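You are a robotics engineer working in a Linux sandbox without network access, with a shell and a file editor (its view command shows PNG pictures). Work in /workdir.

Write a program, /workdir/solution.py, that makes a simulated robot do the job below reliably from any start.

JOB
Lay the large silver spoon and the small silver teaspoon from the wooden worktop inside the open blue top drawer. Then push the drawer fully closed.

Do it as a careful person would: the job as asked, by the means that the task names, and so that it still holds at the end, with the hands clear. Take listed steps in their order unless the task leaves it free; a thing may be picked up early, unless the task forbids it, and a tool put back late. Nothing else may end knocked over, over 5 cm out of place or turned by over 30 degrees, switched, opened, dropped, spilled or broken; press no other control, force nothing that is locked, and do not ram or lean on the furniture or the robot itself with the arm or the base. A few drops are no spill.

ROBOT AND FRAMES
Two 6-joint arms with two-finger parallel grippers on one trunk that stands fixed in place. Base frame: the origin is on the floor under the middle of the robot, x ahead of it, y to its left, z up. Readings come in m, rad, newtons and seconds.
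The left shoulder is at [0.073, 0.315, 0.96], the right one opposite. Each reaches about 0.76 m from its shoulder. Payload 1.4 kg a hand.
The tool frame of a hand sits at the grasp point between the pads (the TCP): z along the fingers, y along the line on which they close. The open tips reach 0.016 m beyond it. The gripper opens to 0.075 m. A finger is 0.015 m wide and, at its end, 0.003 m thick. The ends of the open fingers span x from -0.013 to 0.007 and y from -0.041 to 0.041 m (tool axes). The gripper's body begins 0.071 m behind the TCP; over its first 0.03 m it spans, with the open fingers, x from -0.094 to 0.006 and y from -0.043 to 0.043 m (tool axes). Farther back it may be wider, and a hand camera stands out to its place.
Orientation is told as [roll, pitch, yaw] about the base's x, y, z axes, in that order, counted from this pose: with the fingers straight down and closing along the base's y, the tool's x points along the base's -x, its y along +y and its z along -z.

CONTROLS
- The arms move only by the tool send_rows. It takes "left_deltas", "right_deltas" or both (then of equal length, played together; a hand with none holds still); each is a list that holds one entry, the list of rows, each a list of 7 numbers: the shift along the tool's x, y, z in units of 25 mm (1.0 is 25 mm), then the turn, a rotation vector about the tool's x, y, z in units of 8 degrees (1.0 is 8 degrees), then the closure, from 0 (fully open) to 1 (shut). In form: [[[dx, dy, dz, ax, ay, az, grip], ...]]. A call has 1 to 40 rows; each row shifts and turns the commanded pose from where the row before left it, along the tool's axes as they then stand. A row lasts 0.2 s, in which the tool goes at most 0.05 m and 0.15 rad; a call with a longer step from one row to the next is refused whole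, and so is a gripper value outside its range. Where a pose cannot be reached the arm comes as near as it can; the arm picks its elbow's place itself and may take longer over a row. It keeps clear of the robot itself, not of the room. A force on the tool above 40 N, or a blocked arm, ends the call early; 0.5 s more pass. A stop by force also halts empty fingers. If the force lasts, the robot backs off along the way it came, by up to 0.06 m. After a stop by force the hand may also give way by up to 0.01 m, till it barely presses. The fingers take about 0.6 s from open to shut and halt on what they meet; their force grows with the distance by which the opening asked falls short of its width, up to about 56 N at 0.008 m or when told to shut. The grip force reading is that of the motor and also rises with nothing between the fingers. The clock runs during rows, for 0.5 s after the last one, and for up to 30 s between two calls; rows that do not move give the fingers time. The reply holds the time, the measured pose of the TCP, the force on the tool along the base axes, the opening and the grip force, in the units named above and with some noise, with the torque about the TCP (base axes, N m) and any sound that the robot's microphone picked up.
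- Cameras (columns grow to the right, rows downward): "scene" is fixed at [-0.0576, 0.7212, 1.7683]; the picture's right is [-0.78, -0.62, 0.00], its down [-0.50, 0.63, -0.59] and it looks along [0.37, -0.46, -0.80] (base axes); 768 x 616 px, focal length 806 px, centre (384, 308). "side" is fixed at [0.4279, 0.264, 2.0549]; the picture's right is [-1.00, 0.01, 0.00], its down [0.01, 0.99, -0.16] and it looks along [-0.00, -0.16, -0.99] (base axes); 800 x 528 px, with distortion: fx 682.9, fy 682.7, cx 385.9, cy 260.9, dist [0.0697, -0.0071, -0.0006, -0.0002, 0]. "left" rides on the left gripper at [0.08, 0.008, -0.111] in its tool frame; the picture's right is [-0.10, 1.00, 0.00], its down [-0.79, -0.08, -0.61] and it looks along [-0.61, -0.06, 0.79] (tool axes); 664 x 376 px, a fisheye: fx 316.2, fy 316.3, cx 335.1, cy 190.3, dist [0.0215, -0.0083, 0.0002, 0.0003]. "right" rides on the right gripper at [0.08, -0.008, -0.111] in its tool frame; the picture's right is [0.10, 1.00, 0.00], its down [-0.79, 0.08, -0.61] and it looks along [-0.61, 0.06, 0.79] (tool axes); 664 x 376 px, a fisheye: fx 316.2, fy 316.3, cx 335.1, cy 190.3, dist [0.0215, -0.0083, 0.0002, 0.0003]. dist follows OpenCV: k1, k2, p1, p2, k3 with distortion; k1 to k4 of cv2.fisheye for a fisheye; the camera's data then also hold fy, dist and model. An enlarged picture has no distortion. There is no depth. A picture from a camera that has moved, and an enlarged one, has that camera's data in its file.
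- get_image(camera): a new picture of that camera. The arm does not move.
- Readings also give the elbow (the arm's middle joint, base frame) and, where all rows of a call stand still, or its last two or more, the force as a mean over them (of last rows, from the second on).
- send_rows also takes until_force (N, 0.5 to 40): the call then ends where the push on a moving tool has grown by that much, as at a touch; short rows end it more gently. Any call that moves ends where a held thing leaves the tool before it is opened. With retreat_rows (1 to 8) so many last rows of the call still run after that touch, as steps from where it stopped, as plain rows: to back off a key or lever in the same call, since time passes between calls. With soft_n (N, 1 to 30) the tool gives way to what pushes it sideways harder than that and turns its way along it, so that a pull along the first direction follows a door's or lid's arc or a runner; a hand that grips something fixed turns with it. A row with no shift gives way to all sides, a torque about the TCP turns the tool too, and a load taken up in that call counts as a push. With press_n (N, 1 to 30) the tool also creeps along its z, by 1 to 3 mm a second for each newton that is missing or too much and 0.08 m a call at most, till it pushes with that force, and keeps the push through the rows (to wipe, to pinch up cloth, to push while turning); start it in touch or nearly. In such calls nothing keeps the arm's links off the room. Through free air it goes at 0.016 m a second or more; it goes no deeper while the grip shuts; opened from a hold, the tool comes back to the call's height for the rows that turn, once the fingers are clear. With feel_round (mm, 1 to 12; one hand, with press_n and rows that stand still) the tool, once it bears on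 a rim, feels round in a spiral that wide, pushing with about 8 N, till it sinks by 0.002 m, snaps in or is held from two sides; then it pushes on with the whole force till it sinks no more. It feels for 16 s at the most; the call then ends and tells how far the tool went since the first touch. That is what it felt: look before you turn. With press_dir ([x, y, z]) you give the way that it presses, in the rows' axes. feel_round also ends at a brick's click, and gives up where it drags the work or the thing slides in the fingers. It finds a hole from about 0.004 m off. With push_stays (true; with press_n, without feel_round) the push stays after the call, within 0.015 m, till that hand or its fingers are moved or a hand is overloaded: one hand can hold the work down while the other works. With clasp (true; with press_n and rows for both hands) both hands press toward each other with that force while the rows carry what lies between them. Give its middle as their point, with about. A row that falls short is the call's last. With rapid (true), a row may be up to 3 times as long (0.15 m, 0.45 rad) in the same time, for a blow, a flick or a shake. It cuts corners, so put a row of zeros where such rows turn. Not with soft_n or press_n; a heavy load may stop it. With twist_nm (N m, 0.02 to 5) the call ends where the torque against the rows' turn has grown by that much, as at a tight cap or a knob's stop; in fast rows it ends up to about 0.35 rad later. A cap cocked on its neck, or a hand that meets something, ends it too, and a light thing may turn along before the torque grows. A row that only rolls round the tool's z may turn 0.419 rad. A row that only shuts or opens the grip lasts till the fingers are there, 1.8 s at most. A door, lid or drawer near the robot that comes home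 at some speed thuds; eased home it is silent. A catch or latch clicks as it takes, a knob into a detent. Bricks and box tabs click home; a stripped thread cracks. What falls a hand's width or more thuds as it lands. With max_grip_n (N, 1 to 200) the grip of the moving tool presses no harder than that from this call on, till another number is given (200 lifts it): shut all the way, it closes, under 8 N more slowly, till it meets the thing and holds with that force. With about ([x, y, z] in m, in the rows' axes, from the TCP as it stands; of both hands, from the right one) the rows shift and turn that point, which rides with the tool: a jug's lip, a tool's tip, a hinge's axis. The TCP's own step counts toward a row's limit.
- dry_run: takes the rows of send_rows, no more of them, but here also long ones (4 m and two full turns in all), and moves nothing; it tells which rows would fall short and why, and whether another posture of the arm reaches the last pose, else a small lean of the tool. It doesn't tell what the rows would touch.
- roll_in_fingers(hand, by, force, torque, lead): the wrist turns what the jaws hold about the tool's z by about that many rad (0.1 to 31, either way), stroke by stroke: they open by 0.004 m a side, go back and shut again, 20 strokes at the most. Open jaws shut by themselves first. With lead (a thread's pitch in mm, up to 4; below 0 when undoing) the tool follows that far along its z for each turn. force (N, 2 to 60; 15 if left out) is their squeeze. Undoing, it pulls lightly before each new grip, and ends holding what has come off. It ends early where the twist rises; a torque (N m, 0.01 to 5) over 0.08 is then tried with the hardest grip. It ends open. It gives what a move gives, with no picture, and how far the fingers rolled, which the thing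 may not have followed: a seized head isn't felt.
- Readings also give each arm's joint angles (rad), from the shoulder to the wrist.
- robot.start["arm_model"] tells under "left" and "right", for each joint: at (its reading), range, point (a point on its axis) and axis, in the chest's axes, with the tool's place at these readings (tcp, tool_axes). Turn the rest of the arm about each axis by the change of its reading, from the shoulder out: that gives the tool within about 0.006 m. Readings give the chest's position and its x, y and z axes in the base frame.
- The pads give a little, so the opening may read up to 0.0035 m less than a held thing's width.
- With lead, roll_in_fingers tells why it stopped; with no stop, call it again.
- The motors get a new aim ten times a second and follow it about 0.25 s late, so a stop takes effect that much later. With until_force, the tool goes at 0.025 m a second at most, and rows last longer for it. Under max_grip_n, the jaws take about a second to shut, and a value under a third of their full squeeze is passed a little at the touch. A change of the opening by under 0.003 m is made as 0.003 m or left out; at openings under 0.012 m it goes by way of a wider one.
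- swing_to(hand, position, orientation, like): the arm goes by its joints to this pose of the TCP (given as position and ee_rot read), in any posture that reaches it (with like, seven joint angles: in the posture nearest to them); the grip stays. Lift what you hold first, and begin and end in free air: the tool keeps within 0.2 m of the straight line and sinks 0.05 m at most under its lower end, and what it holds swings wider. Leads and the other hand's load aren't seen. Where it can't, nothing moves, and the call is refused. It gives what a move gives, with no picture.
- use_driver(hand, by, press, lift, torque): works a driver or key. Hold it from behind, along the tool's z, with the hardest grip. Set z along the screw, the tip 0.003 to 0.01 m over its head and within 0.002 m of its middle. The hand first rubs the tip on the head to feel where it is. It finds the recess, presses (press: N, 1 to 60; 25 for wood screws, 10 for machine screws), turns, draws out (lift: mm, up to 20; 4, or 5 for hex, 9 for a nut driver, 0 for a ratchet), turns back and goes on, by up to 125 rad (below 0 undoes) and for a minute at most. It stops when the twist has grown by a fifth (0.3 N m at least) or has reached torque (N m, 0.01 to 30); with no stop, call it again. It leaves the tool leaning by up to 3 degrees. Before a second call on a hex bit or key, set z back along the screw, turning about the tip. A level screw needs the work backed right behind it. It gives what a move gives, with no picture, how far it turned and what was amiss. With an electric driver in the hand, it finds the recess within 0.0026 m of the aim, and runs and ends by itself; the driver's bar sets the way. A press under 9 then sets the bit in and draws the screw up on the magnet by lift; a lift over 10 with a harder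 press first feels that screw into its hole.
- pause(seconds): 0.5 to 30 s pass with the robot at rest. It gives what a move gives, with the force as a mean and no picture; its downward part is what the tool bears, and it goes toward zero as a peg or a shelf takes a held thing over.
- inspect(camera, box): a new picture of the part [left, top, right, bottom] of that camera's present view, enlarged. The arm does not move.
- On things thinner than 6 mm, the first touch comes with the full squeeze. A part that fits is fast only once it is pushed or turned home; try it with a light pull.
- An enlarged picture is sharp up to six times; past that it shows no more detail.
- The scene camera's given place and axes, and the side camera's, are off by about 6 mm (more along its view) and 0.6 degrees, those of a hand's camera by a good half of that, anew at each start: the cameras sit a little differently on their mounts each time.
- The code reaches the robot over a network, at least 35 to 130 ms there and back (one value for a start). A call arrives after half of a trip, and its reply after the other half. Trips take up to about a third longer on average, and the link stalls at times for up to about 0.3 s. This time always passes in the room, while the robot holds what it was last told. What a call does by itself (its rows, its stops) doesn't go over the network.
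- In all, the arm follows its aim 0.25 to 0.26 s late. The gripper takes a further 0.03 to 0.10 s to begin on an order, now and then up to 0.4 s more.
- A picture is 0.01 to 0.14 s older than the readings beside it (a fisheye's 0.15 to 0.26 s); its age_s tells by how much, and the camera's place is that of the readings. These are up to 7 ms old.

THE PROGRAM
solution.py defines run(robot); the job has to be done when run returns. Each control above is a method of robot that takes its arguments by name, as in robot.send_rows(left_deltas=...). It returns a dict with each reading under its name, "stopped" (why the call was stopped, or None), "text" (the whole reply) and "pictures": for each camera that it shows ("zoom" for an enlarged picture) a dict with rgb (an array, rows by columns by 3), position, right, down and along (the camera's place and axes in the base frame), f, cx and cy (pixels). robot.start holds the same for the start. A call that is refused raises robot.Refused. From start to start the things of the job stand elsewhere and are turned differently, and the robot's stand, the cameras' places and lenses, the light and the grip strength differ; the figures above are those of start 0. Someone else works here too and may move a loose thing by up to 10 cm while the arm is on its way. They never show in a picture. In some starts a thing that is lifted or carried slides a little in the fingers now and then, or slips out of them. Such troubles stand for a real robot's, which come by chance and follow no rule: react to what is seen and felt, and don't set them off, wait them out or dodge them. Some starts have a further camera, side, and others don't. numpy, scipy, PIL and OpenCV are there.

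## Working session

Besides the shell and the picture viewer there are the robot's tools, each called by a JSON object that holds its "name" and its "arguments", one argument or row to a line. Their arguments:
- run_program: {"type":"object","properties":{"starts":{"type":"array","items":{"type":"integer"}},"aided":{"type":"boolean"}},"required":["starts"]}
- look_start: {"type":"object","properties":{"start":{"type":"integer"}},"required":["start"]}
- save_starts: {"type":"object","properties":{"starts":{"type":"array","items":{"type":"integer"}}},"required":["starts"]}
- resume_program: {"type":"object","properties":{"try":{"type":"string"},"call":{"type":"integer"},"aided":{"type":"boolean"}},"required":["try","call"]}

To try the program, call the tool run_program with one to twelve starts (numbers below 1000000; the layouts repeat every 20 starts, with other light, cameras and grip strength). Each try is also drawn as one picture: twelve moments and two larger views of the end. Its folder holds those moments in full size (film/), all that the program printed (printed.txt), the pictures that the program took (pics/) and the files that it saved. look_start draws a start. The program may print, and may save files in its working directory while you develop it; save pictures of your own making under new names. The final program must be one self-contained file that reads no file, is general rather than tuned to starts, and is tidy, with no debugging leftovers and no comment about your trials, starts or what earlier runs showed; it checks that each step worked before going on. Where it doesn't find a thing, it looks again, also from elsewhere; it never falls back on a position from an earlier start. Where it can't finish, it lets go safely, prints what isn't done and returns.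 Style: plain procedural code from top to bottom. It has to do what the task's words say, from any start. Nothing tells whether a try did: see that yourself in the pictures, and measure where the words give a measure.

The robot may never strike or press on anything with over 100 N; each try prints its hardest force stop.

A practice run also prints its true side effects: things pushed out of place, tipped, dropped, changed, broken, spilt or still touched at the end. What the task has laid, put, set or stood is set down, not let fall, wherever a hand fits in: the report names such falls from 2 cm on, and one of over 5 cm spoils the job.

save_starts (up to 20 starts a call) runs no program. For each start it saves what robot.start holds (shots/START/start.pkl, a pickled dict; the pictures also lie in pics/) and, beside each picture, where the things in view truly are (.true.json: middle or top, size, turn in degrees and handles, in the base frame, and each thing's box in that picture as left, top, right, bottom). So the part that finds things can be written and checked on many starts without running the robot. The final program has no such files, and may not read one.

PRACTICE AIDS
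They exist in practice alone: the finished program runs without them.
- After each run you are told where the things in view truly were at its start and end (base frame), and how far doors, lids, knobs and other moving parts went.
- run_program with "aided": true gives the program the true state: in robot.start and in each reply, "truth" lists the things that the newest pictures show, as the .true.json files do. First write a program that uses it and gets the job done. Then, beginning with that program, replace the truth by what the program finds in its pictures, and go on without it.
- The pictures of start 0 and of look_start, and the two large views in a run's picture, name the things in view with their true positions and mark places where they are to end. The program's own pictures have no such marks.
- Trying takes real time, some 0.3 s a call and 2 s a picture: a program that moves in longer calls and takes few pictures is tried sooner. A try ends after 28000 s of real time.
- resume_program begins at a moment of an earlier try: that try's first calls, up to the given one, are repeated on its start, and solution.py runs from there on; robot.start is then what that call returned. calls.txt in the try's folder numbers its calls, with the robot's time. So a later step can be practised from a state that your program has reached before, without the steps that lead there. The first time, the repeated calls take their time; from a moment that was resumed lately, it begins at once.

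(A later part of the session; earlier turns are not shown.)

```bash
cd /workdir; ls runs/006_start0; grep -v "get_image" runs/006_start0/printed.txt | grep -vE "shift<lower_to" | head -90 | cut -c1-190
```

```text
calls.txt
film
film.png
log.pkl
pics
printed.txt
solution.py
  #1 shift<aided t2 p[0.1976, 0.5174, 0.9957] F[-1.0, -2.7, -3.5] o0.0750 g0 
  #2 travel<aided t8 p[0.2083, 0.1186, 1.0761] F[1.3, 0.2, 1.6] o0.0750 g0 
spoon namespace(along=np.float64(-0.07200000000000006), flip=np.float64(3.141592653589793), skew=np.float64(0.3141592653589793), lean=np.float64(0.5585053606381855), cost=np.float64(2.983582
  #5 set_opening<aided t9 p[0.2083, 0.1186, 1.0761] F[1.3, 0.6, 0.9] o0.0750 g0 
  #6 travel<aided t14 p[0.4931, 0.4241, 1.0406] F[-4.4, -3.1, -2.1] o0.0750 g0 
  #8 aided t15 p[0.5382, 0.3838, 1.0065] F[-1.8, -0.8, -0.3] o0.0750 g0 
  #10 aided t17 p[0.5835, 0.3447, 0.977] F[-3.2, -0.2, 0.4] o0.0750 g0 
   TRUE spoon [0.662, 0.325, 0.919] 129.0 17 [0.904, 0.934]
  #12 shift<aided t18 p[0.5518, 0.377, 0.9974] F[10.0, 2.2, 3.7] o0.0750 g0 
spoon namespace(along=np.float64(-0.024000000000000077), flip=np.float64(3.141592653589793), skew=np.float64(0.20943951023931956), lean=np.float64(0.8726646259971648), cost=np.float64(5.7026
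  #13 set_opening<aided t20 p[0.5518, 0.3771, 0.9971] F[5.4, 1.7, 1.5] o0.0750 g0 
  #14 travel<aided t21 p[0.5674, 0.4007, 1.0286] F[-3.0, -2.6, -2.5] o0.0750 g0 
  #16 aided t23 p[0.6106, 0.3634, 1.0028] F[-11.2, -2.7, -3.3] o0.0750 g0 
  #18 aided t24 p[0.6579, 0.3261, 0.9779] F[-5.2, -1.0, -0.7] o0.0750 g0 
  #20 set_opening<aided t26 p[0.6597, 0.3268, 0.9746] F[-1.4, 0.8, 0.3] o0.0295 g0 
  #21 shift<aided t27 p[0.6596, 0.3265, 0.9452] F[-5.0, -0.9, -1.1] o0.0295 g0 
   touch True read-planned [-0.0005  0.0009 -0.0027] cmd [0.6601 0.3253 0.9106]
   TRUE spoon [0.662, 0.325, 0.919] 129.0 17 [0.904, 0.934]
  #27 set_opening<aided t33 p[0.664, 0.3247, 0.924] F[1.7, 0.1, 2.1] o0.0015 g56 
   TRUE spoon [0.668, 0.324, 0.924] 132.0 90 [0.896, 0.953]
  #28 shift<aided t35 p[0.6587, 0.3257, 0.9726] F[-3.6, -1.1, -0.6] o0.0015 g56 
   TRUE spoon [0.662, 0.326, 0.972] 133.0 89 [0.94, 1.003]
  #30 aided t38 p[0.5414, 0.13, 0.9573] F[0.7, 1.0, -0.5] o0.0015 g56 
   TRUE spoon [0.545, 0.128, 0.959] 127.0 88 [0.926, 0.991]
  #32 aided t40 p[0.5425, 0.1291, 0.8099] F[-0.9, 0.2, 2.7] o0.0015 g56 
   TRUE spoon [0.546, 0.128, 0.812] 127.0 89 [0.781, 0.843]
   touch True read-planned [ 0.0048 -0.0009 -0.0056]
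   TRUE spoon [0.551, 0.126, 0.774] 127.0 90 [0.745, 0.802]
  #39 set_opening<aided t48 p[0.5469, 0.1285, 0.7693] F[-3.9, 1.8, 4.4] o0.0295 g0 
   TRUE spoon [0.549, 0.128, 0.768] 112.0 14 [0.755, 0.782]
  #40 aided t50 p[0.5374, 0.1312, 0.827] F[-0.3, -0.5, -2.5] o0.0295 g0 
   TRUE spoon [0.548, 0.128, 0.768] 111.0 14 [0.755, 0.782]
  #42 aided t52 p[0.5414, 0.1298, 0.9581] F[4.4, -0.9, -1.8] o0.0295 g0 
teaspoon namespace(along=np.float64(-0.12000000000000005), flip=np.float64(3.141592653589793), skew=np.float64(0.0), lean=np.float64(0.4188790204786391), cost=np.float64(0.26458249187022664)
  #43 set_opening<aided t53 p[0.5413, 0.1306, 0.9583] F[0.2, 0.3, -1.9] o0.0750 g0 
  #44 travel<aided t57 p[0.476, 0.3518, 1.0391] F[-3.2, -0.8, -2.9] o0.0750 g0 
  #46 aided t59 p[0.5149, 0.311, 1.0044] F[-6.4, -0.5, -2.3] o0.0750 g0 
  #48 aided t60 p[0.5571, 0.2695, 0.9749] F[-13.2, 0.4, -4.4] o0.0750 g0 
  #50 set_opening<aided t62 p[0.5606, 0.269, 0.9733] F[-3.8, 0.8, -3.1] o0.0304 g0 
  #51 shift<aided t63 p[0.561, 0.269, 0.9456] F[9.0, 0.6, 2.1] o0.0304 g0 
   touch True read-planned [-0.0023  0.0019 -0.0037] cmd [0.5626 0.2674 0.9125]
   TRUE teaspoon [0.553, 0.277, 0.917] 135.0 0 [0.91, 0.924]
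  #57 set_opening<aided t70 p[0.5566, 0.2621, 0.9245] F[1.3, -0.4, 5.1] o0.0019 g56 
   TRUE teaspoon [0.55, 0.268, 0.922] 125.0 89 [0.897, 0.947]
  #58 shift<aided t72 p[0.559, 0.2652, 0.9754] F[-0.1, 0.6, -0.6] o0.0000 g40 stopped in row 6 (left hand): the held thing left the tool; the commanded pose is now the measured one
   TRUE teaspoon [0.575, 0.281, 0.917] 114.0 18 [0.906, 0.929]
teaspoon namespace(along=np.float64(-0.16800000000000004), flip=np.float64(3.141592653589793), skew=np.float64(0.20943951023931956), lean=np.float64(0.6283185307179586), cost=np.float64(2.50
  #60 set_opening<aided t73 p[0.5591, 0.2655, 0.9758] F[1.4, 0.0, 0.3] o0.0750 g0 
  #61 travel<aided t75 p[0.5139, 0.362, 1.0313] F[4.1, 0.5, 1.1] o0.0750 g0 
  #63 aided t77 p[0.5458, 0.3126, 1.0087] F[-0.5, 1.0, 1.8] o0.0750 g0 
  #65 aided t78 p[0.579, 0.2648, 0.9746] F[-5.6, 0.5, -2.0] o0.0750 g0 
  #67 set_opening<aided t80 p[0.5799, 0.265, 0.9745] F[-5.4, 0.0, -1.8] o0.0304 g0 
  #68 shift<aided t82 p[0.5816, 0.2657, 0.9499] F[12.0, 1.4, 2.2] o0.0304 g0 
   touch True read-planned [ 0.0005  0.0017 -0.002 ] cmd [0.5818 0.2633 0.9121]
   TRUE teaspoon [0.575, 0.281, 0.917] 114.0 18 [0.906, 0.929]
  #74 set_opening<aided t88 p[0.5823, 0.2624, 0.9259] F[0.0, 0.4, 3.3] o0.0015 g55 
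   TRUE teaspoon [0.573, 0.277, 0.922] 117.0 90 [0.9, 0.944]
  #75 shift<aided t89 p[0.5805, 0.2634, 0.9749] F[-4.7, -0.4, -1.5] o0.0015 g56 
   TRUE teaspoon [0.571, 0.278, 0.97] 117.0 89 [0.947, 0.993]
  #77 aided t92 p[0.5271, 0.1449, 0.9619] F[0.1, -0.1, 0.2] o0.0000 g42 stopped in row 7 (left hand): the held thing left the tool; the commanded pose is now the measured one
   TRUE teaspoon [0.573, 0.121, 0.767] 102.0 18 [0.755, 0.779]
   TRUE teaspoon [0.573, 0.121, 0.767] 102.0 18 [0.755, 0.779]
   touch False read-planned [0.0266 0.0582 0.1848]
   TRUE teaspoon [0.573, 0.121, 0.767] 102.0 18 [0.755, 0.779]
  #80 set_opening<aided t94 p[0.5272, 0.1452, 0.9619] F[0.0, 0.6, 1.2] o0.0301 g0 
   TRUE teaspoon [0.573, 0.121, 0.767] 102.0 18 [0.755, 0.779]
  #81 aided t96 p[0.5016, 0.0866, 0.8434] F[0.1, 1.5, 1.1] o0.0301 g0 
   TRUE teaspoon [0.573, 0.121, 0.767] 102.0 18 [0.755, 0.779]
  #83 aided t98 p[0.4996, 0.0877, 0.9569] F[-0.7, 0.3, -3.0] o0.0301 g0 
  #84 set_opening<aided t99 p[0.4997, 0.0876, 0.9578] F[3.0, 0.2, -0.3] o0.0000 g43 
  #85 travel<aided t105 p[0.2672, 0.0671, 0.9116] F[-0.5, 1.3, -0.4] o0.0000 g43 
  #87 aided t107 p[0.2674, 0.0645, 0.801] F[0.0, -0.2, 1.9] o0.0000 g43 
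  #88 aided t109 p[0.3008, 0.1026, 0.7953] F[0.5, -3.3, -1.8] o0.0000 g43 
   drawer 0.32 tip v [-0.191  -0.2814  0.7814] lag [-0.0009 -0.0025 -0.0036]
  #89 aided t110 p[0.3217, 0.1219, 0.7911] F[-2.4, -3.8, -0.9] o0.0000 g43 
   drawer 0.2963 tip v [-0.1882 -0.2495  0.7803] lag [ 0.0017 -0.01   -0.0042]
  #90 aided t112 p[0.3501, 0.1487, 0.787] F[-3.1, -2.4, 1.7] o0.0000 g43 
   drawer 0.2564 tip v [-0.1863 -0.209   0.7784] lag [ 0.0034 -0.0095 -0.006 ]
  #91 aided t113 p[0.3792, 0.1766, 0.7861] F[-2.4, -2.8, -0.2] o0.0000 g43 
   drawer 0.2159 tip v [-0.1854 -0.1686  0.7776] lag [ 0.0042 -0.0092 -0.0069]
  #92 aided t114 p[0.4094, 0.2024, 0.7836] F[-4.4, -0.9, 2.4] o0.0000 g42 
   drawer 0.1771 tip v [-0.1842 -0.1271  0.7776] lag [ 0.0052 -0.0078 -0.0069]
  #93 aided t116 p[0.4379, 0.23, 0.7859] F[-0.5, -2.7, 0.4] o0.0000 g44 
   drawer 0.138 tip v [-0.1837 -0.0874  0.78  ] lag [ 0.0059 -0.0081 -0.0046]
  #94 aided t117 p[0.4659, 0.2584, 0.786] F[-2.9, -3.3, 1.9] o0.0000 g43 
   drawer 0.0985 tip v [-0.1839 -0.0475  0.7802] lag [ 0.0056 -0.0083 -0.0045]
  #95 aided t118 p[0.4951, 0.2858, 0.7842] F[-3.1, -3.8, 3.6] o0.0000 g43 
   drawer 0.0598 tip v [-0.1825 -0.0067  0.7812] lag [ 0.007  -0.0075 -0.0036]
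  #96 aided t120 p[0.5085, 0.2996, 0.7845] F[-4.3, -3.9, 1.0] o0.0000 g44 
   drawer 0.0412 tip v [-0.1828  0.0126  0.7815] lag [ 0.0067 -0.0083 -0.0033]
```

View /workdir/runs/006_start0/film.png

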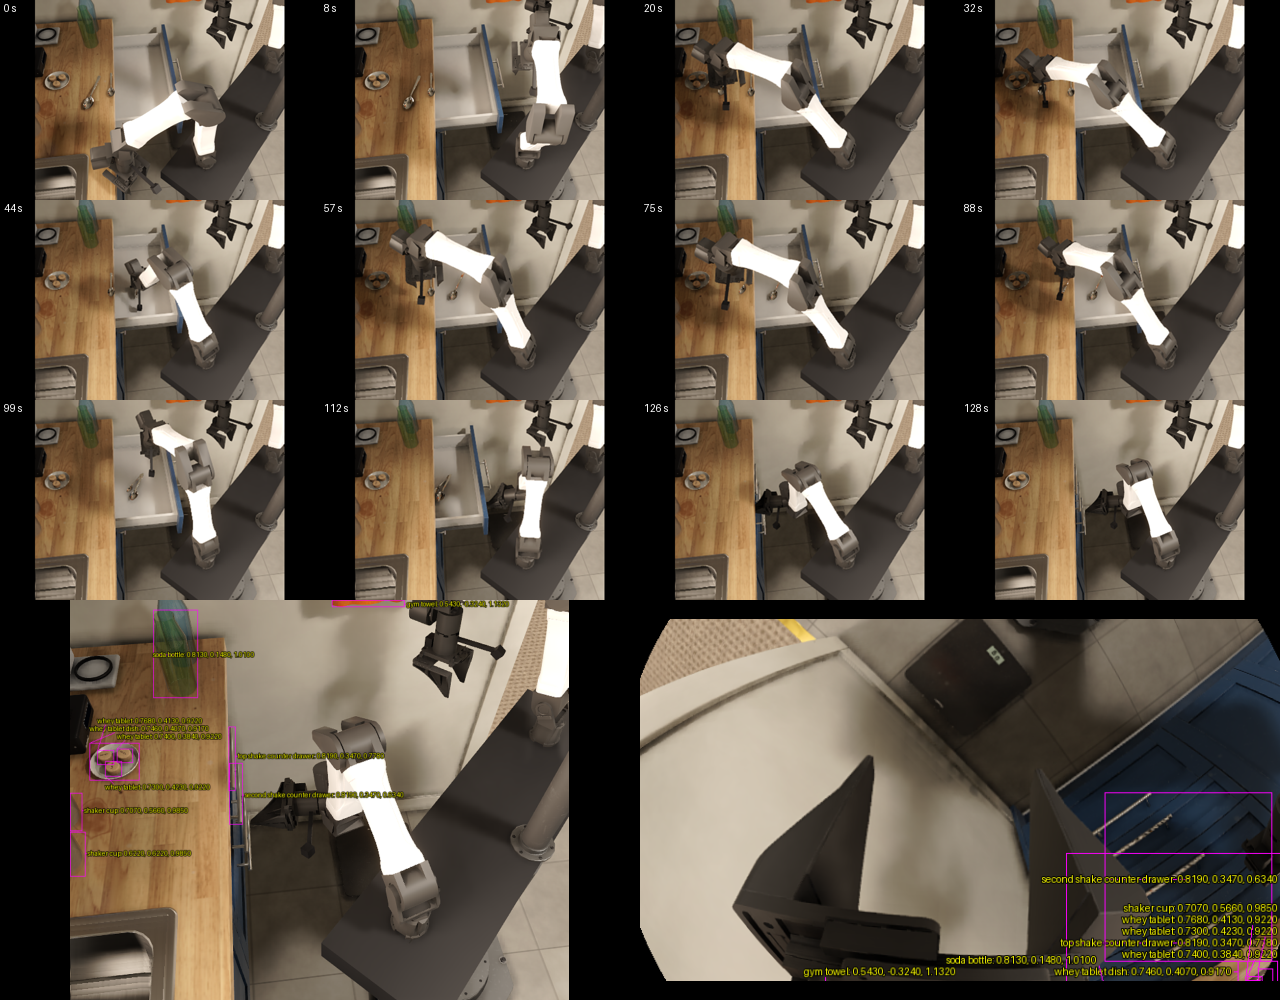

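```bash
cd /workdir; ls; ls dev dev/parts runs; wc -l dev/parts/*.py dev/footer*.py
```

```text
dev
pics
runs
shots
solution.py
start0
dev:
a.png
b.png
cam.py
footer_aided1.py
footer_log.py
furn.py
ik.py
kin.py
lib0.py
mont.py
overlay.py
parts
scene_0.png
scene_12.png
scene_16.png
scene_4.png
scene_8.png
side.png
sol.py
t_furn.py
t_plan.py
t_push.py

dev/parts:
00_head.py
10_cam.py
20_drawer.py
30_arm.py
50_plan.py

runs:
002_start12
003_start3
006_start0
   24 dev/parts/00_head.py
   42 dev/parts/10_cam.py
  142 dev/parts/20_drawer.py
  187 dev/parts/30_arm.py
  117 dev/parts/50_plan.py
   55 dev/footer_aided1.py
   41 dev/footer_log.py
  608 total
```

```bash
cd /workdir/dev; cat parts/00_head.py parts/10_cam.py parts/20_drawer.py
```

```text
"""Lay the spoon and the teaspoon from the worktop in the open drawer, then push it shut.

The left arm does the work. A fixed camera finds the drawer and the spoons, the hand's
camera guides each grasp, and every height is taken by touch.

The "kitchen frame" has its origin under the worktop's front edge at the drawer's middle:
u runs to the right along the edge, v into the worktop, z up from the floor.
"""
from types import SimpleNamespace

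import cv2
import numpy as np
from scipy.optimize import least_squares, minimize
from scipy.spatial.transform import Rotation

UP = np.array([0.0, 0.0, 1.0])

# Furniture (m).
WORKTOP_Z, WORKTOP_UNDER_Z = 0.91, 0.87
DRAWER_FLOOR_Z, DRAWER_WALL_Z = 0.76, 0.842
FRONT_FOOT_Z, FRONT_TOP_Z = 0.725, 0.867
FRONT_HALF, INSIDE_HALF = 0.298, 0.2615
SHUT_V = 0.041                      # the front's face lies this far under the worktop when shut


# ---------------------------------------------------------------- cameras

def camera_axes(cam):
    return np.array([cam["right"], cam["down"], cam["along"]], float)


def project(cam, points):
    """Pixels at which a camera shows points of the base frame."""
    x, y, z = np.moveaxis((points - cam["position"]) @ camera_axes(cam).T, -1, 0)
    if cam.get("model") == "fisheye":
        radius = np.hypot(x, y) + 1e-12
        angle = np.arctan2(radius, z)
        scale = angle * np.polyval([*cam["dist"][::-1], 1.0], angle ** 2) / radius
        x, y = x * scale, y * scale
    else:
        z = np.maximum(z, 1e-3)
        x, y = x / z, y / z
        if "dist" in cam:
            k1, k2, _, _, k3 = cam["dist"]
            scale = np.polyval([k3, k2, k1, 1.0], np.minimum(x * x + y * y, 2.0))
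            x, y = x * scale, y * scale
    return np.stack([cam["cx"] + cam["f"] * x, cam["cy"] + cam.get("fy", cam["f"]) * y], -1)


def sample(cam, image, points):
    """Values of an image of that camera at points of the base frame; 0 outside of it."""
    pixels = project(cam, points).astype(np.float32)
    grid = pixels.reshape(pixels.shape[0], -1, 2)
    values = cv2.remap(image, grid[..., 0], grid[..., 1], cv2.INTER_LINEAR)
    return values.reshape(pixels.shape[:-1] + image.shape[2:])


def level_axes(yaw):
    """Rows: the level direction at that yaw, the one to its left, and up."""
    c, s = np.cos(yaw), np.sin(yaw)
    return np.array([[c, s, 0.0], [-s, c, 0.0], [0.0, 0.0, 1.0]])


def log_colour(rgb, blur):
    return np.log(cv2.GaussianBlur(rgb.astype(np.float32), (0, 0), blur) + 12.0)


# ---------------------------------------------------------------- finding the drawer

def furniture(front):
    """Boxes (low corner, high corner) in the kitchen frame, with the drawer's face at v = front."""
    wall = INSIDE_HALF + 0.015
    return np.array([
        [[-2.0, 0.0, WORKTOP_UNDER_Z], [0.345, 0.62, WORKTOP_Z]],
        [[-FRONT_HALF, front, FRONT_FOOT_Z], [FRONT_HALF, front + 0.019, FRONT_TOP_Z]],
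        [[-wall, front + 0.019, 0.748], [-INSIDE_HALF, front + 0.5, DRAWER_WALL_Z]],
        [[INSIDE_HALF, front + 0.019, 0.748], [wall, front + 0.5, DRAWER_WALL_Z]],
        [[-0.1, front - 0.041, 0.790], [0.1, front - 0.029, 0.802]],
        [[-wall, front + 0.019, 0.748], [wall, front + 0.033, DRAWER_WALL_Z]],
        [[-wall, front + 0.019, 0.748], [wall, front + 0.5, DRAWER_FLOOR_Z]],
    ])


def make_kitchen(x, y, yaw, front):
    return SimpleNamespace(origin=np.array([x, y, 0.0]), yaw=yaw, axes=level_axes(yaw), front=front)


def to_base(kitchen, points):
    return kitchen.origin + np.asarray(points, float) @ kitchen.axes


def to_kitchen(kitchen, points):
    return (points - kitchen.origin) @ kitchen.axes.T


def guess_kitchens(cam):
    """Likeliest places where a wooden edge, a pale gap and a blue strip run side by side."""
    colour = log_colour(cam["rgb"], 0.8)
    warmth = colour[..., 0] - colour[..., 2]
    warmth -= np.percentile(warmth, 35)
    wood, blue = np.clip((warmth - 0.15) / 0.25, 0, 1), np.clip((-warmth - 0.15) / 0.25, 0, 1)
    pale = (1 - wood - blue) * np.clip(cam["rgb"].max(2) / 60.0, 0, 1)
    kinds = np.dstack([wood, blue, pale]).astype(np.float32)
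    cell, middle = 0.007, np.array([0.4, 0.15, 0.0])
    steps = np.arange(-0.8, 0.8, cell)
    u, v = np.meshgrid(steps, steps)
    gaps = np.arange(round(0.15 / cell), round(0.44 / cell))

    def band(image, half, near, far):
        size = (round(2 * half / cell), round((far - near) / cell))
        mean = cv2.blur(np.ascontiguousarray(image), size, borderType=cv2.BORDER_CONSTANT)
        return np.roll(mean, -round((near + far) / 2 / cell), 0)

    guesses = []
    for yaw in np.radians(np.arange(-180, 180, 3)):
        axes = level_axes(yaw)
        grid = middle + np.stack([u, v, 0 * u], -1) @ axes
        low = sample(cam, kinds, grid + UP * FRONT_TOP_Z)
        high = sample(cam, kinds, grid + UP * WORKTOP_Z)
        rim = np.where((v > (cam["position"] - middle) @ axes[1])[..., None], low, high)
        edge = (band(rim[..., 0], 0.3, 0, 0.021) + band(rim[..., 2], 0.24, -0.021, 0)
                + band(high[..., 0], 0.3, 0.01, 0.07))
        edge[(grid @ axes[1] < 0.25) | (np.linalg.norm(grid, axis=2) > 1.0)] = -9
        front = (2 * band(low[..., 1], FRONT_HALF, 0, 0.021) - band(low[..., 1], 0.24, 0.028, 0.049)
                 + band(low[..., 2], 0.24, 0.028, 0.15))
        fronts = np.stack([np.roll(front, gap, 0) for gap in gaps])
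        total = edge + fronts.max(0)
        at = np.unravel_index(total.argmax(), total.shape)
        guesses.append((total[at], *grid[at][:2], yaw, -cell * gaps[fronts[(..., *at)].argmax()]))
    guesses = np.array(guesses)
    score = guesses[:, 0]
    peaks = guesses[(score >= np.roll(score, 1)) & (score > np.roll(score, -1))]
    return peaks[np.argsort(-peaks[:, 0])[:2]]


def furniture_edges(front, eye):
    """Points on the furniture's edges that can be seen from eye, their directions, and
    whether they slide with the drawer (all in the kitchen frame)."""
    boxes = furniture(front)
    points, directions, slides = [], [], []
    for index, box in enumerate(boxes[:5]):
        low, high = np.maximum(box[0], [-0.6, -1, 0]), np.minimum(box[1], [1, 0.25, 1])
        for axis in range(3):
            for corner in ((0, 0), (0, 1), (1, 0), (1, 1)):
                start = np.where(np.insert(corner, axis, 0), high, low)
                spacing = 0.02 if axis == 0 else 0.008
                for along in np.arange(low[axis] + 0.004, high[axis], spacing):
                    points.append(np.where(np.arange(3) == axis, along, start))
                    directions.append(np.eye(3)[axis])
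                    slides.append(index > 0)
    points = np.array(points)
    solid = np.vstack([boxes, [[[-2, SHUT_V, 0], [0.32, 0.6, WORKTOP_UNDER_Z]]]])
    reach = (solid[None] + [[0.001], [-0.001]] - points[:, None, None]) / (eye - points)[:, None, None]
    enter, leave = reach.min(2).max(2), reach.max(2).min(2)
    seen = ~np.any((enter < leave) & (leave > 0), 1)
    return points[seen], np.array(directions)[seen], np.array(slides)[seen]


def edge_maps(cam, spread):
    """For each of 12 directions, how clearly the picture has an edge that runs that way."""
    colour = log_colour(cam["rgb"], 0.8)
    gx, gy = (cv2.Sobel(colour, cv2.CV_32F, *order) / 8 for order in ((1, 0), (0, 1)))
    maps = []
    for angle in np.arange(12) * np.pi / 12:
        across = np.abs(gy * np.cos(angle) - gx * np.sin(angle)).max(2)
        along = np.abs(gx * np.cos(angle) + gy * np.sin(angle)).max(2)
        strength = np.maximum(across - 2.5 * along, 0)
        strength = cv2.GaussianBlur((strength / (strength + 0.03)).astype(np.float32), (0, 0), spread)
        maps.append(strength - cv2.GaussianBlur(strength, (0, 0), 12))
    return np.array(maps)


def fit_kitchen(cam, guess, coarse, fine):
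    """Lay the furniture's edges on the picture, starting from a guess."""
    start = make_kitchen(*guess)
    points, directions, slides = furniture_edges(start.front, to_kitchen(start, cam["position"]))

    def agreement(shift, maps):
        du, dv, turn, slide, dz = shift
        axes = level_axes(start.yaw + turn)
        world = to_base(start, [du, dv, dz]) + (points + np.outer(slides, [0, slide, 0])) @ axes
        pixels = project(cam, world)
        run = project(cam, world + 0.005 * directions @ axes) - pixels
        way = np.round(np.arctan2(run[:, 1], run[:, 0]) * 12 / np.pi).astype(int) % 12
        x, y = np.round(pixels).astype(int).T
        shown = (x >= 0) & (y >= 0) & (x < maps.shape[2]) & (y < maps.shape[1])
        return maps[way[shown], y[shown], x[shown]].sum() / len(points)

    def climb(shift, maps, size):
        simplex = shift + np.vstack([np.zeros(5), np.diag([1, 1, 2, 1, 1]) * size])
        return minimize(lambda s: (s[4] / 0.15) ** 2 - agreement(s, maps), shift, method="Nelder-Mead",
                        options=dict(initial_simplex=simplex, xatol=5e-4, maxfev=300))

    tries = [np.array([du, dv, turn, slide, 0]) for du in np.arange(-0.28, 0.281, 0.007)
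             for dv in (-0.014, -0.007, 0, 0.007) for turn in (-0.02, 0, 0.02) for slide in (0, 0.008)]
    tries.sort(key=lambda shift: -agreement(shift, coarse))
    best = min((climb(climb(shift, coarse, 0.008).x, fine, 0.003) for shift in tries[:60:6]),
               key=lambda result: result.fun)
    du, dv, turn, slide, _ = best.x
    return -best.fun, make_kitchen(*to_base(start, [du, dv, 0])[:2], start.yaw + turn, start.front + slide)


def find_kitchen(cam):
    """The kitchen's place as one picture shows it, and how well its edges fit."""
    coarse, fine = edge_maps(cam, 2.5), edge_maps(cam, 1.0)
    return max((fit_kitchen(cam, guess[1:], coarse, fine) for guess in guess_kitchens(cam)),
               key=lambda fit: fit[0])
```

```bash
cd /workdir/dev; cat parts/30_arm.py parts/50_plan.py
```

```text
# ---------------------------------------------------------------- the arm's geometry

ARM_BASE = np.array([0.06, 0.30, 0.96])
SHOULDER_OUT, UPPER_ARM, FOREARM, FOREARM_KINK, WRIST_LINK = 0.02, 0.264, 0.2523, 0.2402, 0.074
WRIST_TO_TCP = np.array([0.044, 0.0, 0.1662])
JOINT_LOW = np.array([-2.583, -1.536, 0.035, -1.536, 0.035, -2.059])
JOINT_HIGH = np.array([3.019, 2.059, 3.054, 1.536, 3.107, 2.059])
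TOOL_DOWN = np.diag([-1.0, 1.0, -1.0])
FINGER_TIP = np.array([0.0, 0.0, 0.016])
FULL_OPENING = 0.075
TRUNK_BOX = np.array([[[-0.08, -0.45, 0.82], [0.17, 0.45, 0.87]]])


def tool_rotation(heading, lean, roll=0.0):
    """Tool axes (columns) with the fingers leaning from straight down towards the heading."""
    angles = np.stack(np.broadcast_arrays(heading, roll, -np.asarray(lean)), -1)
    turn = Rotation.from_euler("ZXY", angles.reshape(-1, 3)).as_matrix()
    return turn.reshape(angles.shape[:-1] + (3, 3)) @ TOOL_DOWN


def level(heading):
    return np.stack([np.cos(heading), np.sin(heading), np.zeros_like(heading)], -1)


def joints_for(position, rotation):
    """Joint angles for tool poses, and whether each lies well within the arm's range."""
    x, y, z = np.moveaxis(rotation, -1, 0)
    wrist = position - rotation @ WRIST_TO_TCP - ARM_BASE
    azimuth = np.arctan2(wrist[..., 1], wrist[..., 0])
    out, side = level(azimuth), level(azimuth + np.pi / 2)
    pitch = np.arctan2((z * out).sum(-1), z[..., 2]) % (2 * np.pi)
    radius = np.hypot(wrist[..., 0], wrist[..., 1]) - SHOULDER_OUT - WRIST_LINK * np.sin(pitch)
    height = wrist[..., 2] - WRIST_LINK * np.cos(pitch)
    span = np.hypot(radius, height)
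    bend = np.arccos(np.clip((span ** 2 - UPPER_ARM ** 2 - FOREARM ** 2) / (2 * UPPER_ARM * FOREARM), -1, 1))
    shoulder = np.arctan2(radius, height) - np.arctan2(FOREARM * np.sin(bend), UPPER_ARM + FOREARM * np.cos(bend))
    elbow = bend + FOREARM_KINK
    hinge = np.sin(pitch)[..., None] * UP - np.cos(pitch)[..., None] * out
    joints = np.stack([-azimuth, shoulder, elbow, pitch - shoulder - elbow,
                       np.pi / 2 + np.arcsin(np.clip((z * side).sum(-1), -1, 1)),
                       np.arctan2(-(y * hinge).sum(-1), -(x * hinge).sum(-1))], -1)
    in_range = np.all((joints > JOINT_LOW + 0.06) & (joints < JOINT_HIGH - 0.06), -1)
    return joints, in_range & (span < UPPER_ARM + FOREARM - 0.006) & (np.abs(joints[..., 4] - np.pi / 2) < 1.2)


def arm_pose(joints):
    """Tool position and axes, elbow, wrist and wrist motor for joint angles."""
    turn, shoulder, elbow, pitch, sway, roll = np.moveaxis(joints, -1, 0)
    out, side = level(-turn), level(np.pi / 2 - turn)

    def link(angle):
        return np.sin(angle)[..., None] * out + np.cos(angle)[..., None] * UP

    elbow_at = ARM_BASE + SHOULDER_OUT * out + UPPER_ARM * link(shoulder)
    wrist_at = elbow_at + FOREARM * link(shoulder + elbow - FOREARM_KINK)
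    hand, hinge = link(shoulder + elbow + pitch), link(shoulder + elbow + pitch - np.pi / 2)
    sway, roll = sway[..., None], roll[..., None]
    z, y = np.sin(sway) * hand - np.cos(sway) * side, np.sin(sway) * side + np.cos(sway) * hand
    rotation = np.stack([-np.cos(roll) * hinge - np.sin(roll) * y, np.cos(roll) * y - np.sin(roll) * hinge, z], -1)
    centre = wrist_at + WRIST_LINK * hand
    return centre + rotation @ WRIST_TO_TCP, rotation, elbow_at, wrist_at, centre + 0.06 * hinge


def arm_balls(joints, opening):
    """Centres and radii of balls that cover the arm, all but the last 3 cm of the fingers."""
    position, rotation, elbow, wrist, motor = arm_pose(joints)
    finger = [(-0.035, 0.004, -0.028, 0.012), (-0.008, 0.004, -0.04, 0.012), (-0.055, 0.008, -0.048, 0.014),
              (-0.076, 0.010, -0.066, 0.014), (-0.03, 0.012, -0.062, 0.014)]
    hand = [(x, side * (opening / 2 + y), z, radius) for x, y, z, radius in finger for side in (-1, 1)]
    hand += [(x, y, -0.086, 0.016) for x in (-0.08, -0.044, -0.008) for y in (-0.034, 0.034)]
    hand += [(-0.044, 0, -0.12, 0.033), (-0.044, 0, -0.166, 0.035),
             (0.04, 0.005, -0.121, 0.008), (0.088, 0.009, -0.121, 0.015)]
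    hand = np.array(hand)
    links = [motor] + [wrist + share * (elbow - wrist) for share in (0, 0.25, 0.5, 0.75, 1)]
    centres = np.concatenate([position[..., None, :] + hand[:, :3] @ np.swapaxes(rotation, -1, -2),
                              np.stack(links, -2)], -2)
    return centres, np.concatenate([hand[:, 3], np.full(len(links), 0.042)])


def box_distance(points, boxes):
    """Distance from each point to the nearest box; negative inside."""
    nearest = np.inf
    for low, high in boxes:
        beyond = np.maximum(low - points, points - high)
        distance = np.linalg.norm(np.maximum(beyond, 0), axis=-1) + np.minimum(beyond.max(-1), 0)
        nearest = np.minimum(nearest, distance)
    return nearest


def clearance(kitchen, joints, opening, front=None):
    """Least distance between the arm and the furniture (but for the drawer's floor), wall or trunk."""
    centres, radii = arm_balls(joints, opening)
    room = [[[-2.0, SHUT_V, 0.0], [0.35, 0.62, WORKTOP_UNDER_Z]], [[0.35, -2.0, 0.0], [1.0, 1.0, 3.0]]]
    boxes = np.vstack([furniture(kitchen.front if front is None else front)[:-1], room])
    distance = np.minimum(box_distance(to_kitchen(kitchen, centres), boxes), box_distance(centres, TRUNK_BOX))
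    return (distance - radii).min(-1)


def segment_distance(points, start, end):
    run = end - start
    share = np.clip(((points - start) * run).sum(-1) / (run * run).sum(-1), 0, 1)
    return np.linalg.norm(points - start - share[..., None] * run, axis=-1)


# ---------------------------------------------------------------- moving

def tool_pose(reading):
    rotation = Rotation.from_euler("xyz", reading["left_ee_rot"]).as_matrix() @ TOOL_DOWN
    return np.array(reading["left_position"]), rotation


def make_arm(robot):
    """The left arm: its newest reading and the pose and closure that it was last told."""
    position, rotation = tool_pose(robot.start)
    return SimpleNamespace(robot=robot, reading=robot.start, position=position, rotation=rotation, grip=0.0)


def send(arm, rows):
    """Play rows. If the robot ends them early, go on from where it stands and return False."""
    for first in range(0, len(rows), 40):
        arm.reading = arm.robot.send_rows(left_deltas=[rows[first:first + 40]])
        if arm.reading["stopped"]:
            arm.position, arm.rotation = tool_pose(arm.reading)
            return False
    return True


def follow(arm, poses, speed=0.15, rest=0):
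    """Go through tool poses in straight lines, then stand for some rows."""
    rows = []
    for position, rotation in poses:
        shift, turn = position - arm.position, Rotation.from_matrix(arm.rotation.T @ rotation).as_rotvec()
        count = max(1, int(np.ceil(max(np.linalg.norm(shift) / (0.2 * speed), np.linalg.norm(turn) / 0.12))))
        for index in range(count):
            axes = arm.rotation @ Rotation.from_rotvec(turn * index / count).as_matrix()
            rows.append([*(shift @ axes / count / 0.025).tolist(), *(np.degrees(turn) / count / 8).tolist(), arm.grip])
        arm.position, arm.rotation = np.array(position), rotation
    return send(arm, rows + [[0.0] * 6 + [arm.grip]] * rest)


def shift(arm, offset, speed=0.1, rest=0):
    return follow(arm, [(arm.position + offset, arm.rotation)], speed, rest)


def set_opening(arm, opening):
    arm.grip = float(np.clip(1 - opening / FULL_OPENING, 0, 1))
    return follow(arm, [], rest=3)


def joint_line(start, end):
    count = max(2, int(np.ceil(np.abs(end - start).max() / 0.07)) + 1)
    return np.linspace(start, end, count)[1:]


def folded(azimuth):
    """Joint angles with the hand drawn in high above the trunk."""
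    return np.array([-azimuth, -0.35, 1.75, 1.25, np.pi / 2, 0.0])


def travel(arm, kitchen, goal):
    """Go to joint angles through free air, folding the arm on the way if need be."""
    start = joints_for(arm.position, arm.rotation)[0]
    routes = [[start, goal], [start, folded(-start[0]), goal], [start, folded(-goal[0]), goal],
              [start, folded(-start[0]), folded(-goal[0]), goal]]
    paths = [np.vstack([joint_line(a, b) for a, b in zip(route, route[1:])]) for route in routes]

    def room(path):
        position, rotation = arm_pose(path)[:2]
        tips = box_distance(to_kitchen(kitchen, position + rotation @ FINGER_TIP), furniture(kitchen.front))
        return round(min(clearance(kitchen, path, FULL_OPENING).min(), tips.min() - 0.01, 0.04), 2)

    return follow(arm, zip(*arm_pose(max(paths, key=room))[:2]), speed=0.22, rest=1)


def lower_to_touch(arm, deepest):
    """Lower the tool until it stays behind its command; False if nothing bears it down to z = deepest."""
    while True:
        before = tool_pose(arm.reading)[0][2]
        if not shift(arm, -0.01 * UP, speed=0.025):
            return False
        height = tool_pose(arm.reading)[0][2]
        if height - arm.position[2] > 0.008 and before - height < 0.004:
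            return True
        if height < deepest:
            return False


# ---------------------------------------------------------------- planning

GRIP_POINT = np.array([0.0, 0.0, 0.008])      # where a handle lies between the pads, in tool axes
GRASP_OPENING = 0.03
LOOKS = ((0.12, 0.11), (0.06, 0.075), (0.0, 0.045))     # (back, up) from the grasp, in order


def combinations(*values):
    return [grid.ravel() for grid in np.meshgrid(*values, indexing="ij")]


def resting_position(point, rotation, floor):
    """The TCP's position with the grip point over a point and the fingertips on a level floor."""
    position = point - rotation @ GRIP_POINT
    position[..., 2] = floor - np.minimum(rotation @ [0.007, 0, 0.016], rotation @ [-0.013, 0, 0.016])[..., 2]
    return position


def spoon_ends(spoon):
    half = level(spoon.yaw) * spoon.length / 2
    return spoon.centre - half, spoon.centre + half


def plan_grasp(kitchen, spoon, others):
    """The best way to take a spoon by its handle, or None if the arm has none."""
    along, flip, skew, lean = combinations(np.arange(-0.36, 0.03, 0.048), [0, np.pi],
                                           np.radians(np.arange(-36, 37, 6)), np.radians(np.arange(10, 53, 2)))
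    heading = spoon.yaw + flip + skew
    rotation = tool_rotation(heading, lean)
    position = resting_position(spoon.centre + np.outer(along * spoon.length, level(spoon.yaw)), rotation, spoon.floor)
    joints, possible = joints_for(position, rotation)
    for back, up in LOOKS:
        possible &= joints_for(position - back * level(heading) + up * UP, rotation)[1]
    cost = (((along + 0.1) / 0.15) ** 2 + (np.degrees(skew) / 12) ** 2 + ((np.degrees(lean) - 26) / 13) ** 2
            + ((joints[:, 4] - np.pi / 2) / 0.6) ** 2)
    possible &= clearance(kitchen, joints, GRASP_OPENING) > 0.006
    if not possible.any():
        return None
    best = np.argmin(np.where(possible, cost, np.inf))
    return SimpleNamespace(along=along[best], flip=flip[best], skew=skew[best], lean=lean[best], cost=cost[best])


def plan_place(kitchen, spoon, grasp, laid):
    """Where on the drawer's floor to lay a held spoon: the tool's position and heading, and the spoon there."""
    u, v, turn = combinations(np.arange(-0.2, 0.11, 0.02), np.arange(kitchen.front + 0.08, -0.05, 0.01),
                              np.radians(np.arange(-90, 91, 10)))
    centre = to_base(kitchen, np.stack([u, v, np.full_like(u, DRAWER_FLOOR_Z)], -1))
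    heading = kitchen.yaw + turn
    rotation = tool_rotation(heading, grasp.lean)
    position = resting_position(centre + grasp.along * spoon.length * level(heading - grasp.flip), rotation, DRAWER_FLOOR_Z)
    joints, possible = joints_for(position, rotation)
    raised, reached = joints_for(position + 0.06 * UP, rotation)
    half = spoon.length / 2 * np.abs(level(turn))
    room = np.min([INSIDE_HALF - np.abs(u) - half[:, 0] - 0.02, -v - half[:, 1] - 0.01,
                   v - half[:, 1] - kitchen.front - 0.045,
                   clearance(kitchen, joints, GRASP_OPENING), clearance(kitchen, raised, GRASP_OPENING)], 0)
    for other in laid:
        line = centre[:, None] + np.linspace(-0.5, 0.5, 9)[:, None] * spoon.length * level(heading)[:, None]
        room = np.minimum(room, segment_distance(line, *spoon_ends(other)).min(1) - 0.02)
    merit = np.minimum(room, 0.045) - 0.01 * np.abs(turn) - 0.02 * np.abs(u + 0.06) + 0.03 * v
    best = np.argmax(np.where(possible & reached, merit, -np.inf))
    if not (possible[best] and reached[best]) or room[best] < 0.01:
        return None
    there = SimpleNamespace(**{**vars(spoon), "centre": centre[best], "yaw": heading[best] - grasp.flip, "floor": DRAWER_FLOOR_Z})
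    return SimpleNamespace(position=position[best], heading=heading[best], spoon=there, room=room[best])


def leaning_pose(position, heading, lean):
    """The pose at a position with the least extra lean that the arm needs to get there."""
    rotations = tool_rotation(heading, lean + np.radians(np.arange(0, 40, 2)))
    return position, rotations[np.argmax(joints_for(position, rotations)[1])]


def plan_push(kitchen):
    """Fingertip points on the drawer's face from before it to shut, with a tool rotation for each.

    The hand starts steep, where the trunk is near, and flattens to pass under the worktop."""
    turn, lean, twist = combinations(np.radians(np.arange(-70, 71, 10)), np.radians(np.arange(20, 91, 10)),
                                     np.radians(np.arange(-90, 91, 22.5)))
    rotation = (tool_rotation(kitchen.yaw + np.pi / 2 + turn, lean)
                @ Rotation.from_rotvec(np.outer(twist, UP)).as_matrix())
    askew = np.arccos(np.clip(rotation[:, :, 2] @ kitchen.axes[1], -1, 1))
    fronts = np.linspace(kitchen.front, SHUT_V, max(2, int((SHUT_V - kitchen.front) / 0.04) + 1))
    plans = []
    for u in (-0.23, -0.19, -0.15, 0.15):
        tips = to_base(kitchen, [[u, v, 0.785] for v in fronts])
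        total, stages, links = 0.0, [], []
        for index, (front, tip) in enumerate(zip(fronts, tips)):
            position = tip - rotation @ FINGER_TIP
            joints, possible = joints_for(position, rotation)
            room = clearance(kitchen, joints, 0.0, front)
            extras = {0: [-0.05 * kitchen.axes[1] + up * UP for up in (0.0, 0.05, 0.11)],
                      len(fronts) - 1: [0.025 * kitchen.axes[1]]}
            for extra in extras.get(index, []):
                extra_joints, reached = joints_for(position + extra, rotation)
                possible &= reached
                if index == 0:
                    room = np.minimum(room, clearance(kitchen, extra_joints, 0.0))
            kept = np.flatnonzero(possible & (room > 0.005))
            if not len(kept):
                break
            wanted = 0.04 if front > -0.03 else 0.025
            cost = ((np.maximum(wanted - room, 0) / 0.008) ** 2 + (askew / 0.7) ** 2 * (3 if front > -0.03 else 1))[kept]
            if stages:
                steps = total + 6 * ((joints[kept, None] - stages[-1][1]) ** 2).sum(-1)
                links.append(steps.argmin(1))
                cost += steps.min(1)
            total = cost
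            stages.append((kept, joints[kept]))
        else:
            chosen = [total.argmin()]
            for link in links[::-1]:
                chosen.insert(0, link[chosen[0]])
            plans.append((total.min(), tips, [rotation[kept[i]] for (kept, _), i in zip(stages, chosen)]))
    return min(plans, key=lambda plan: plan[0])[1:] if plans else None
```

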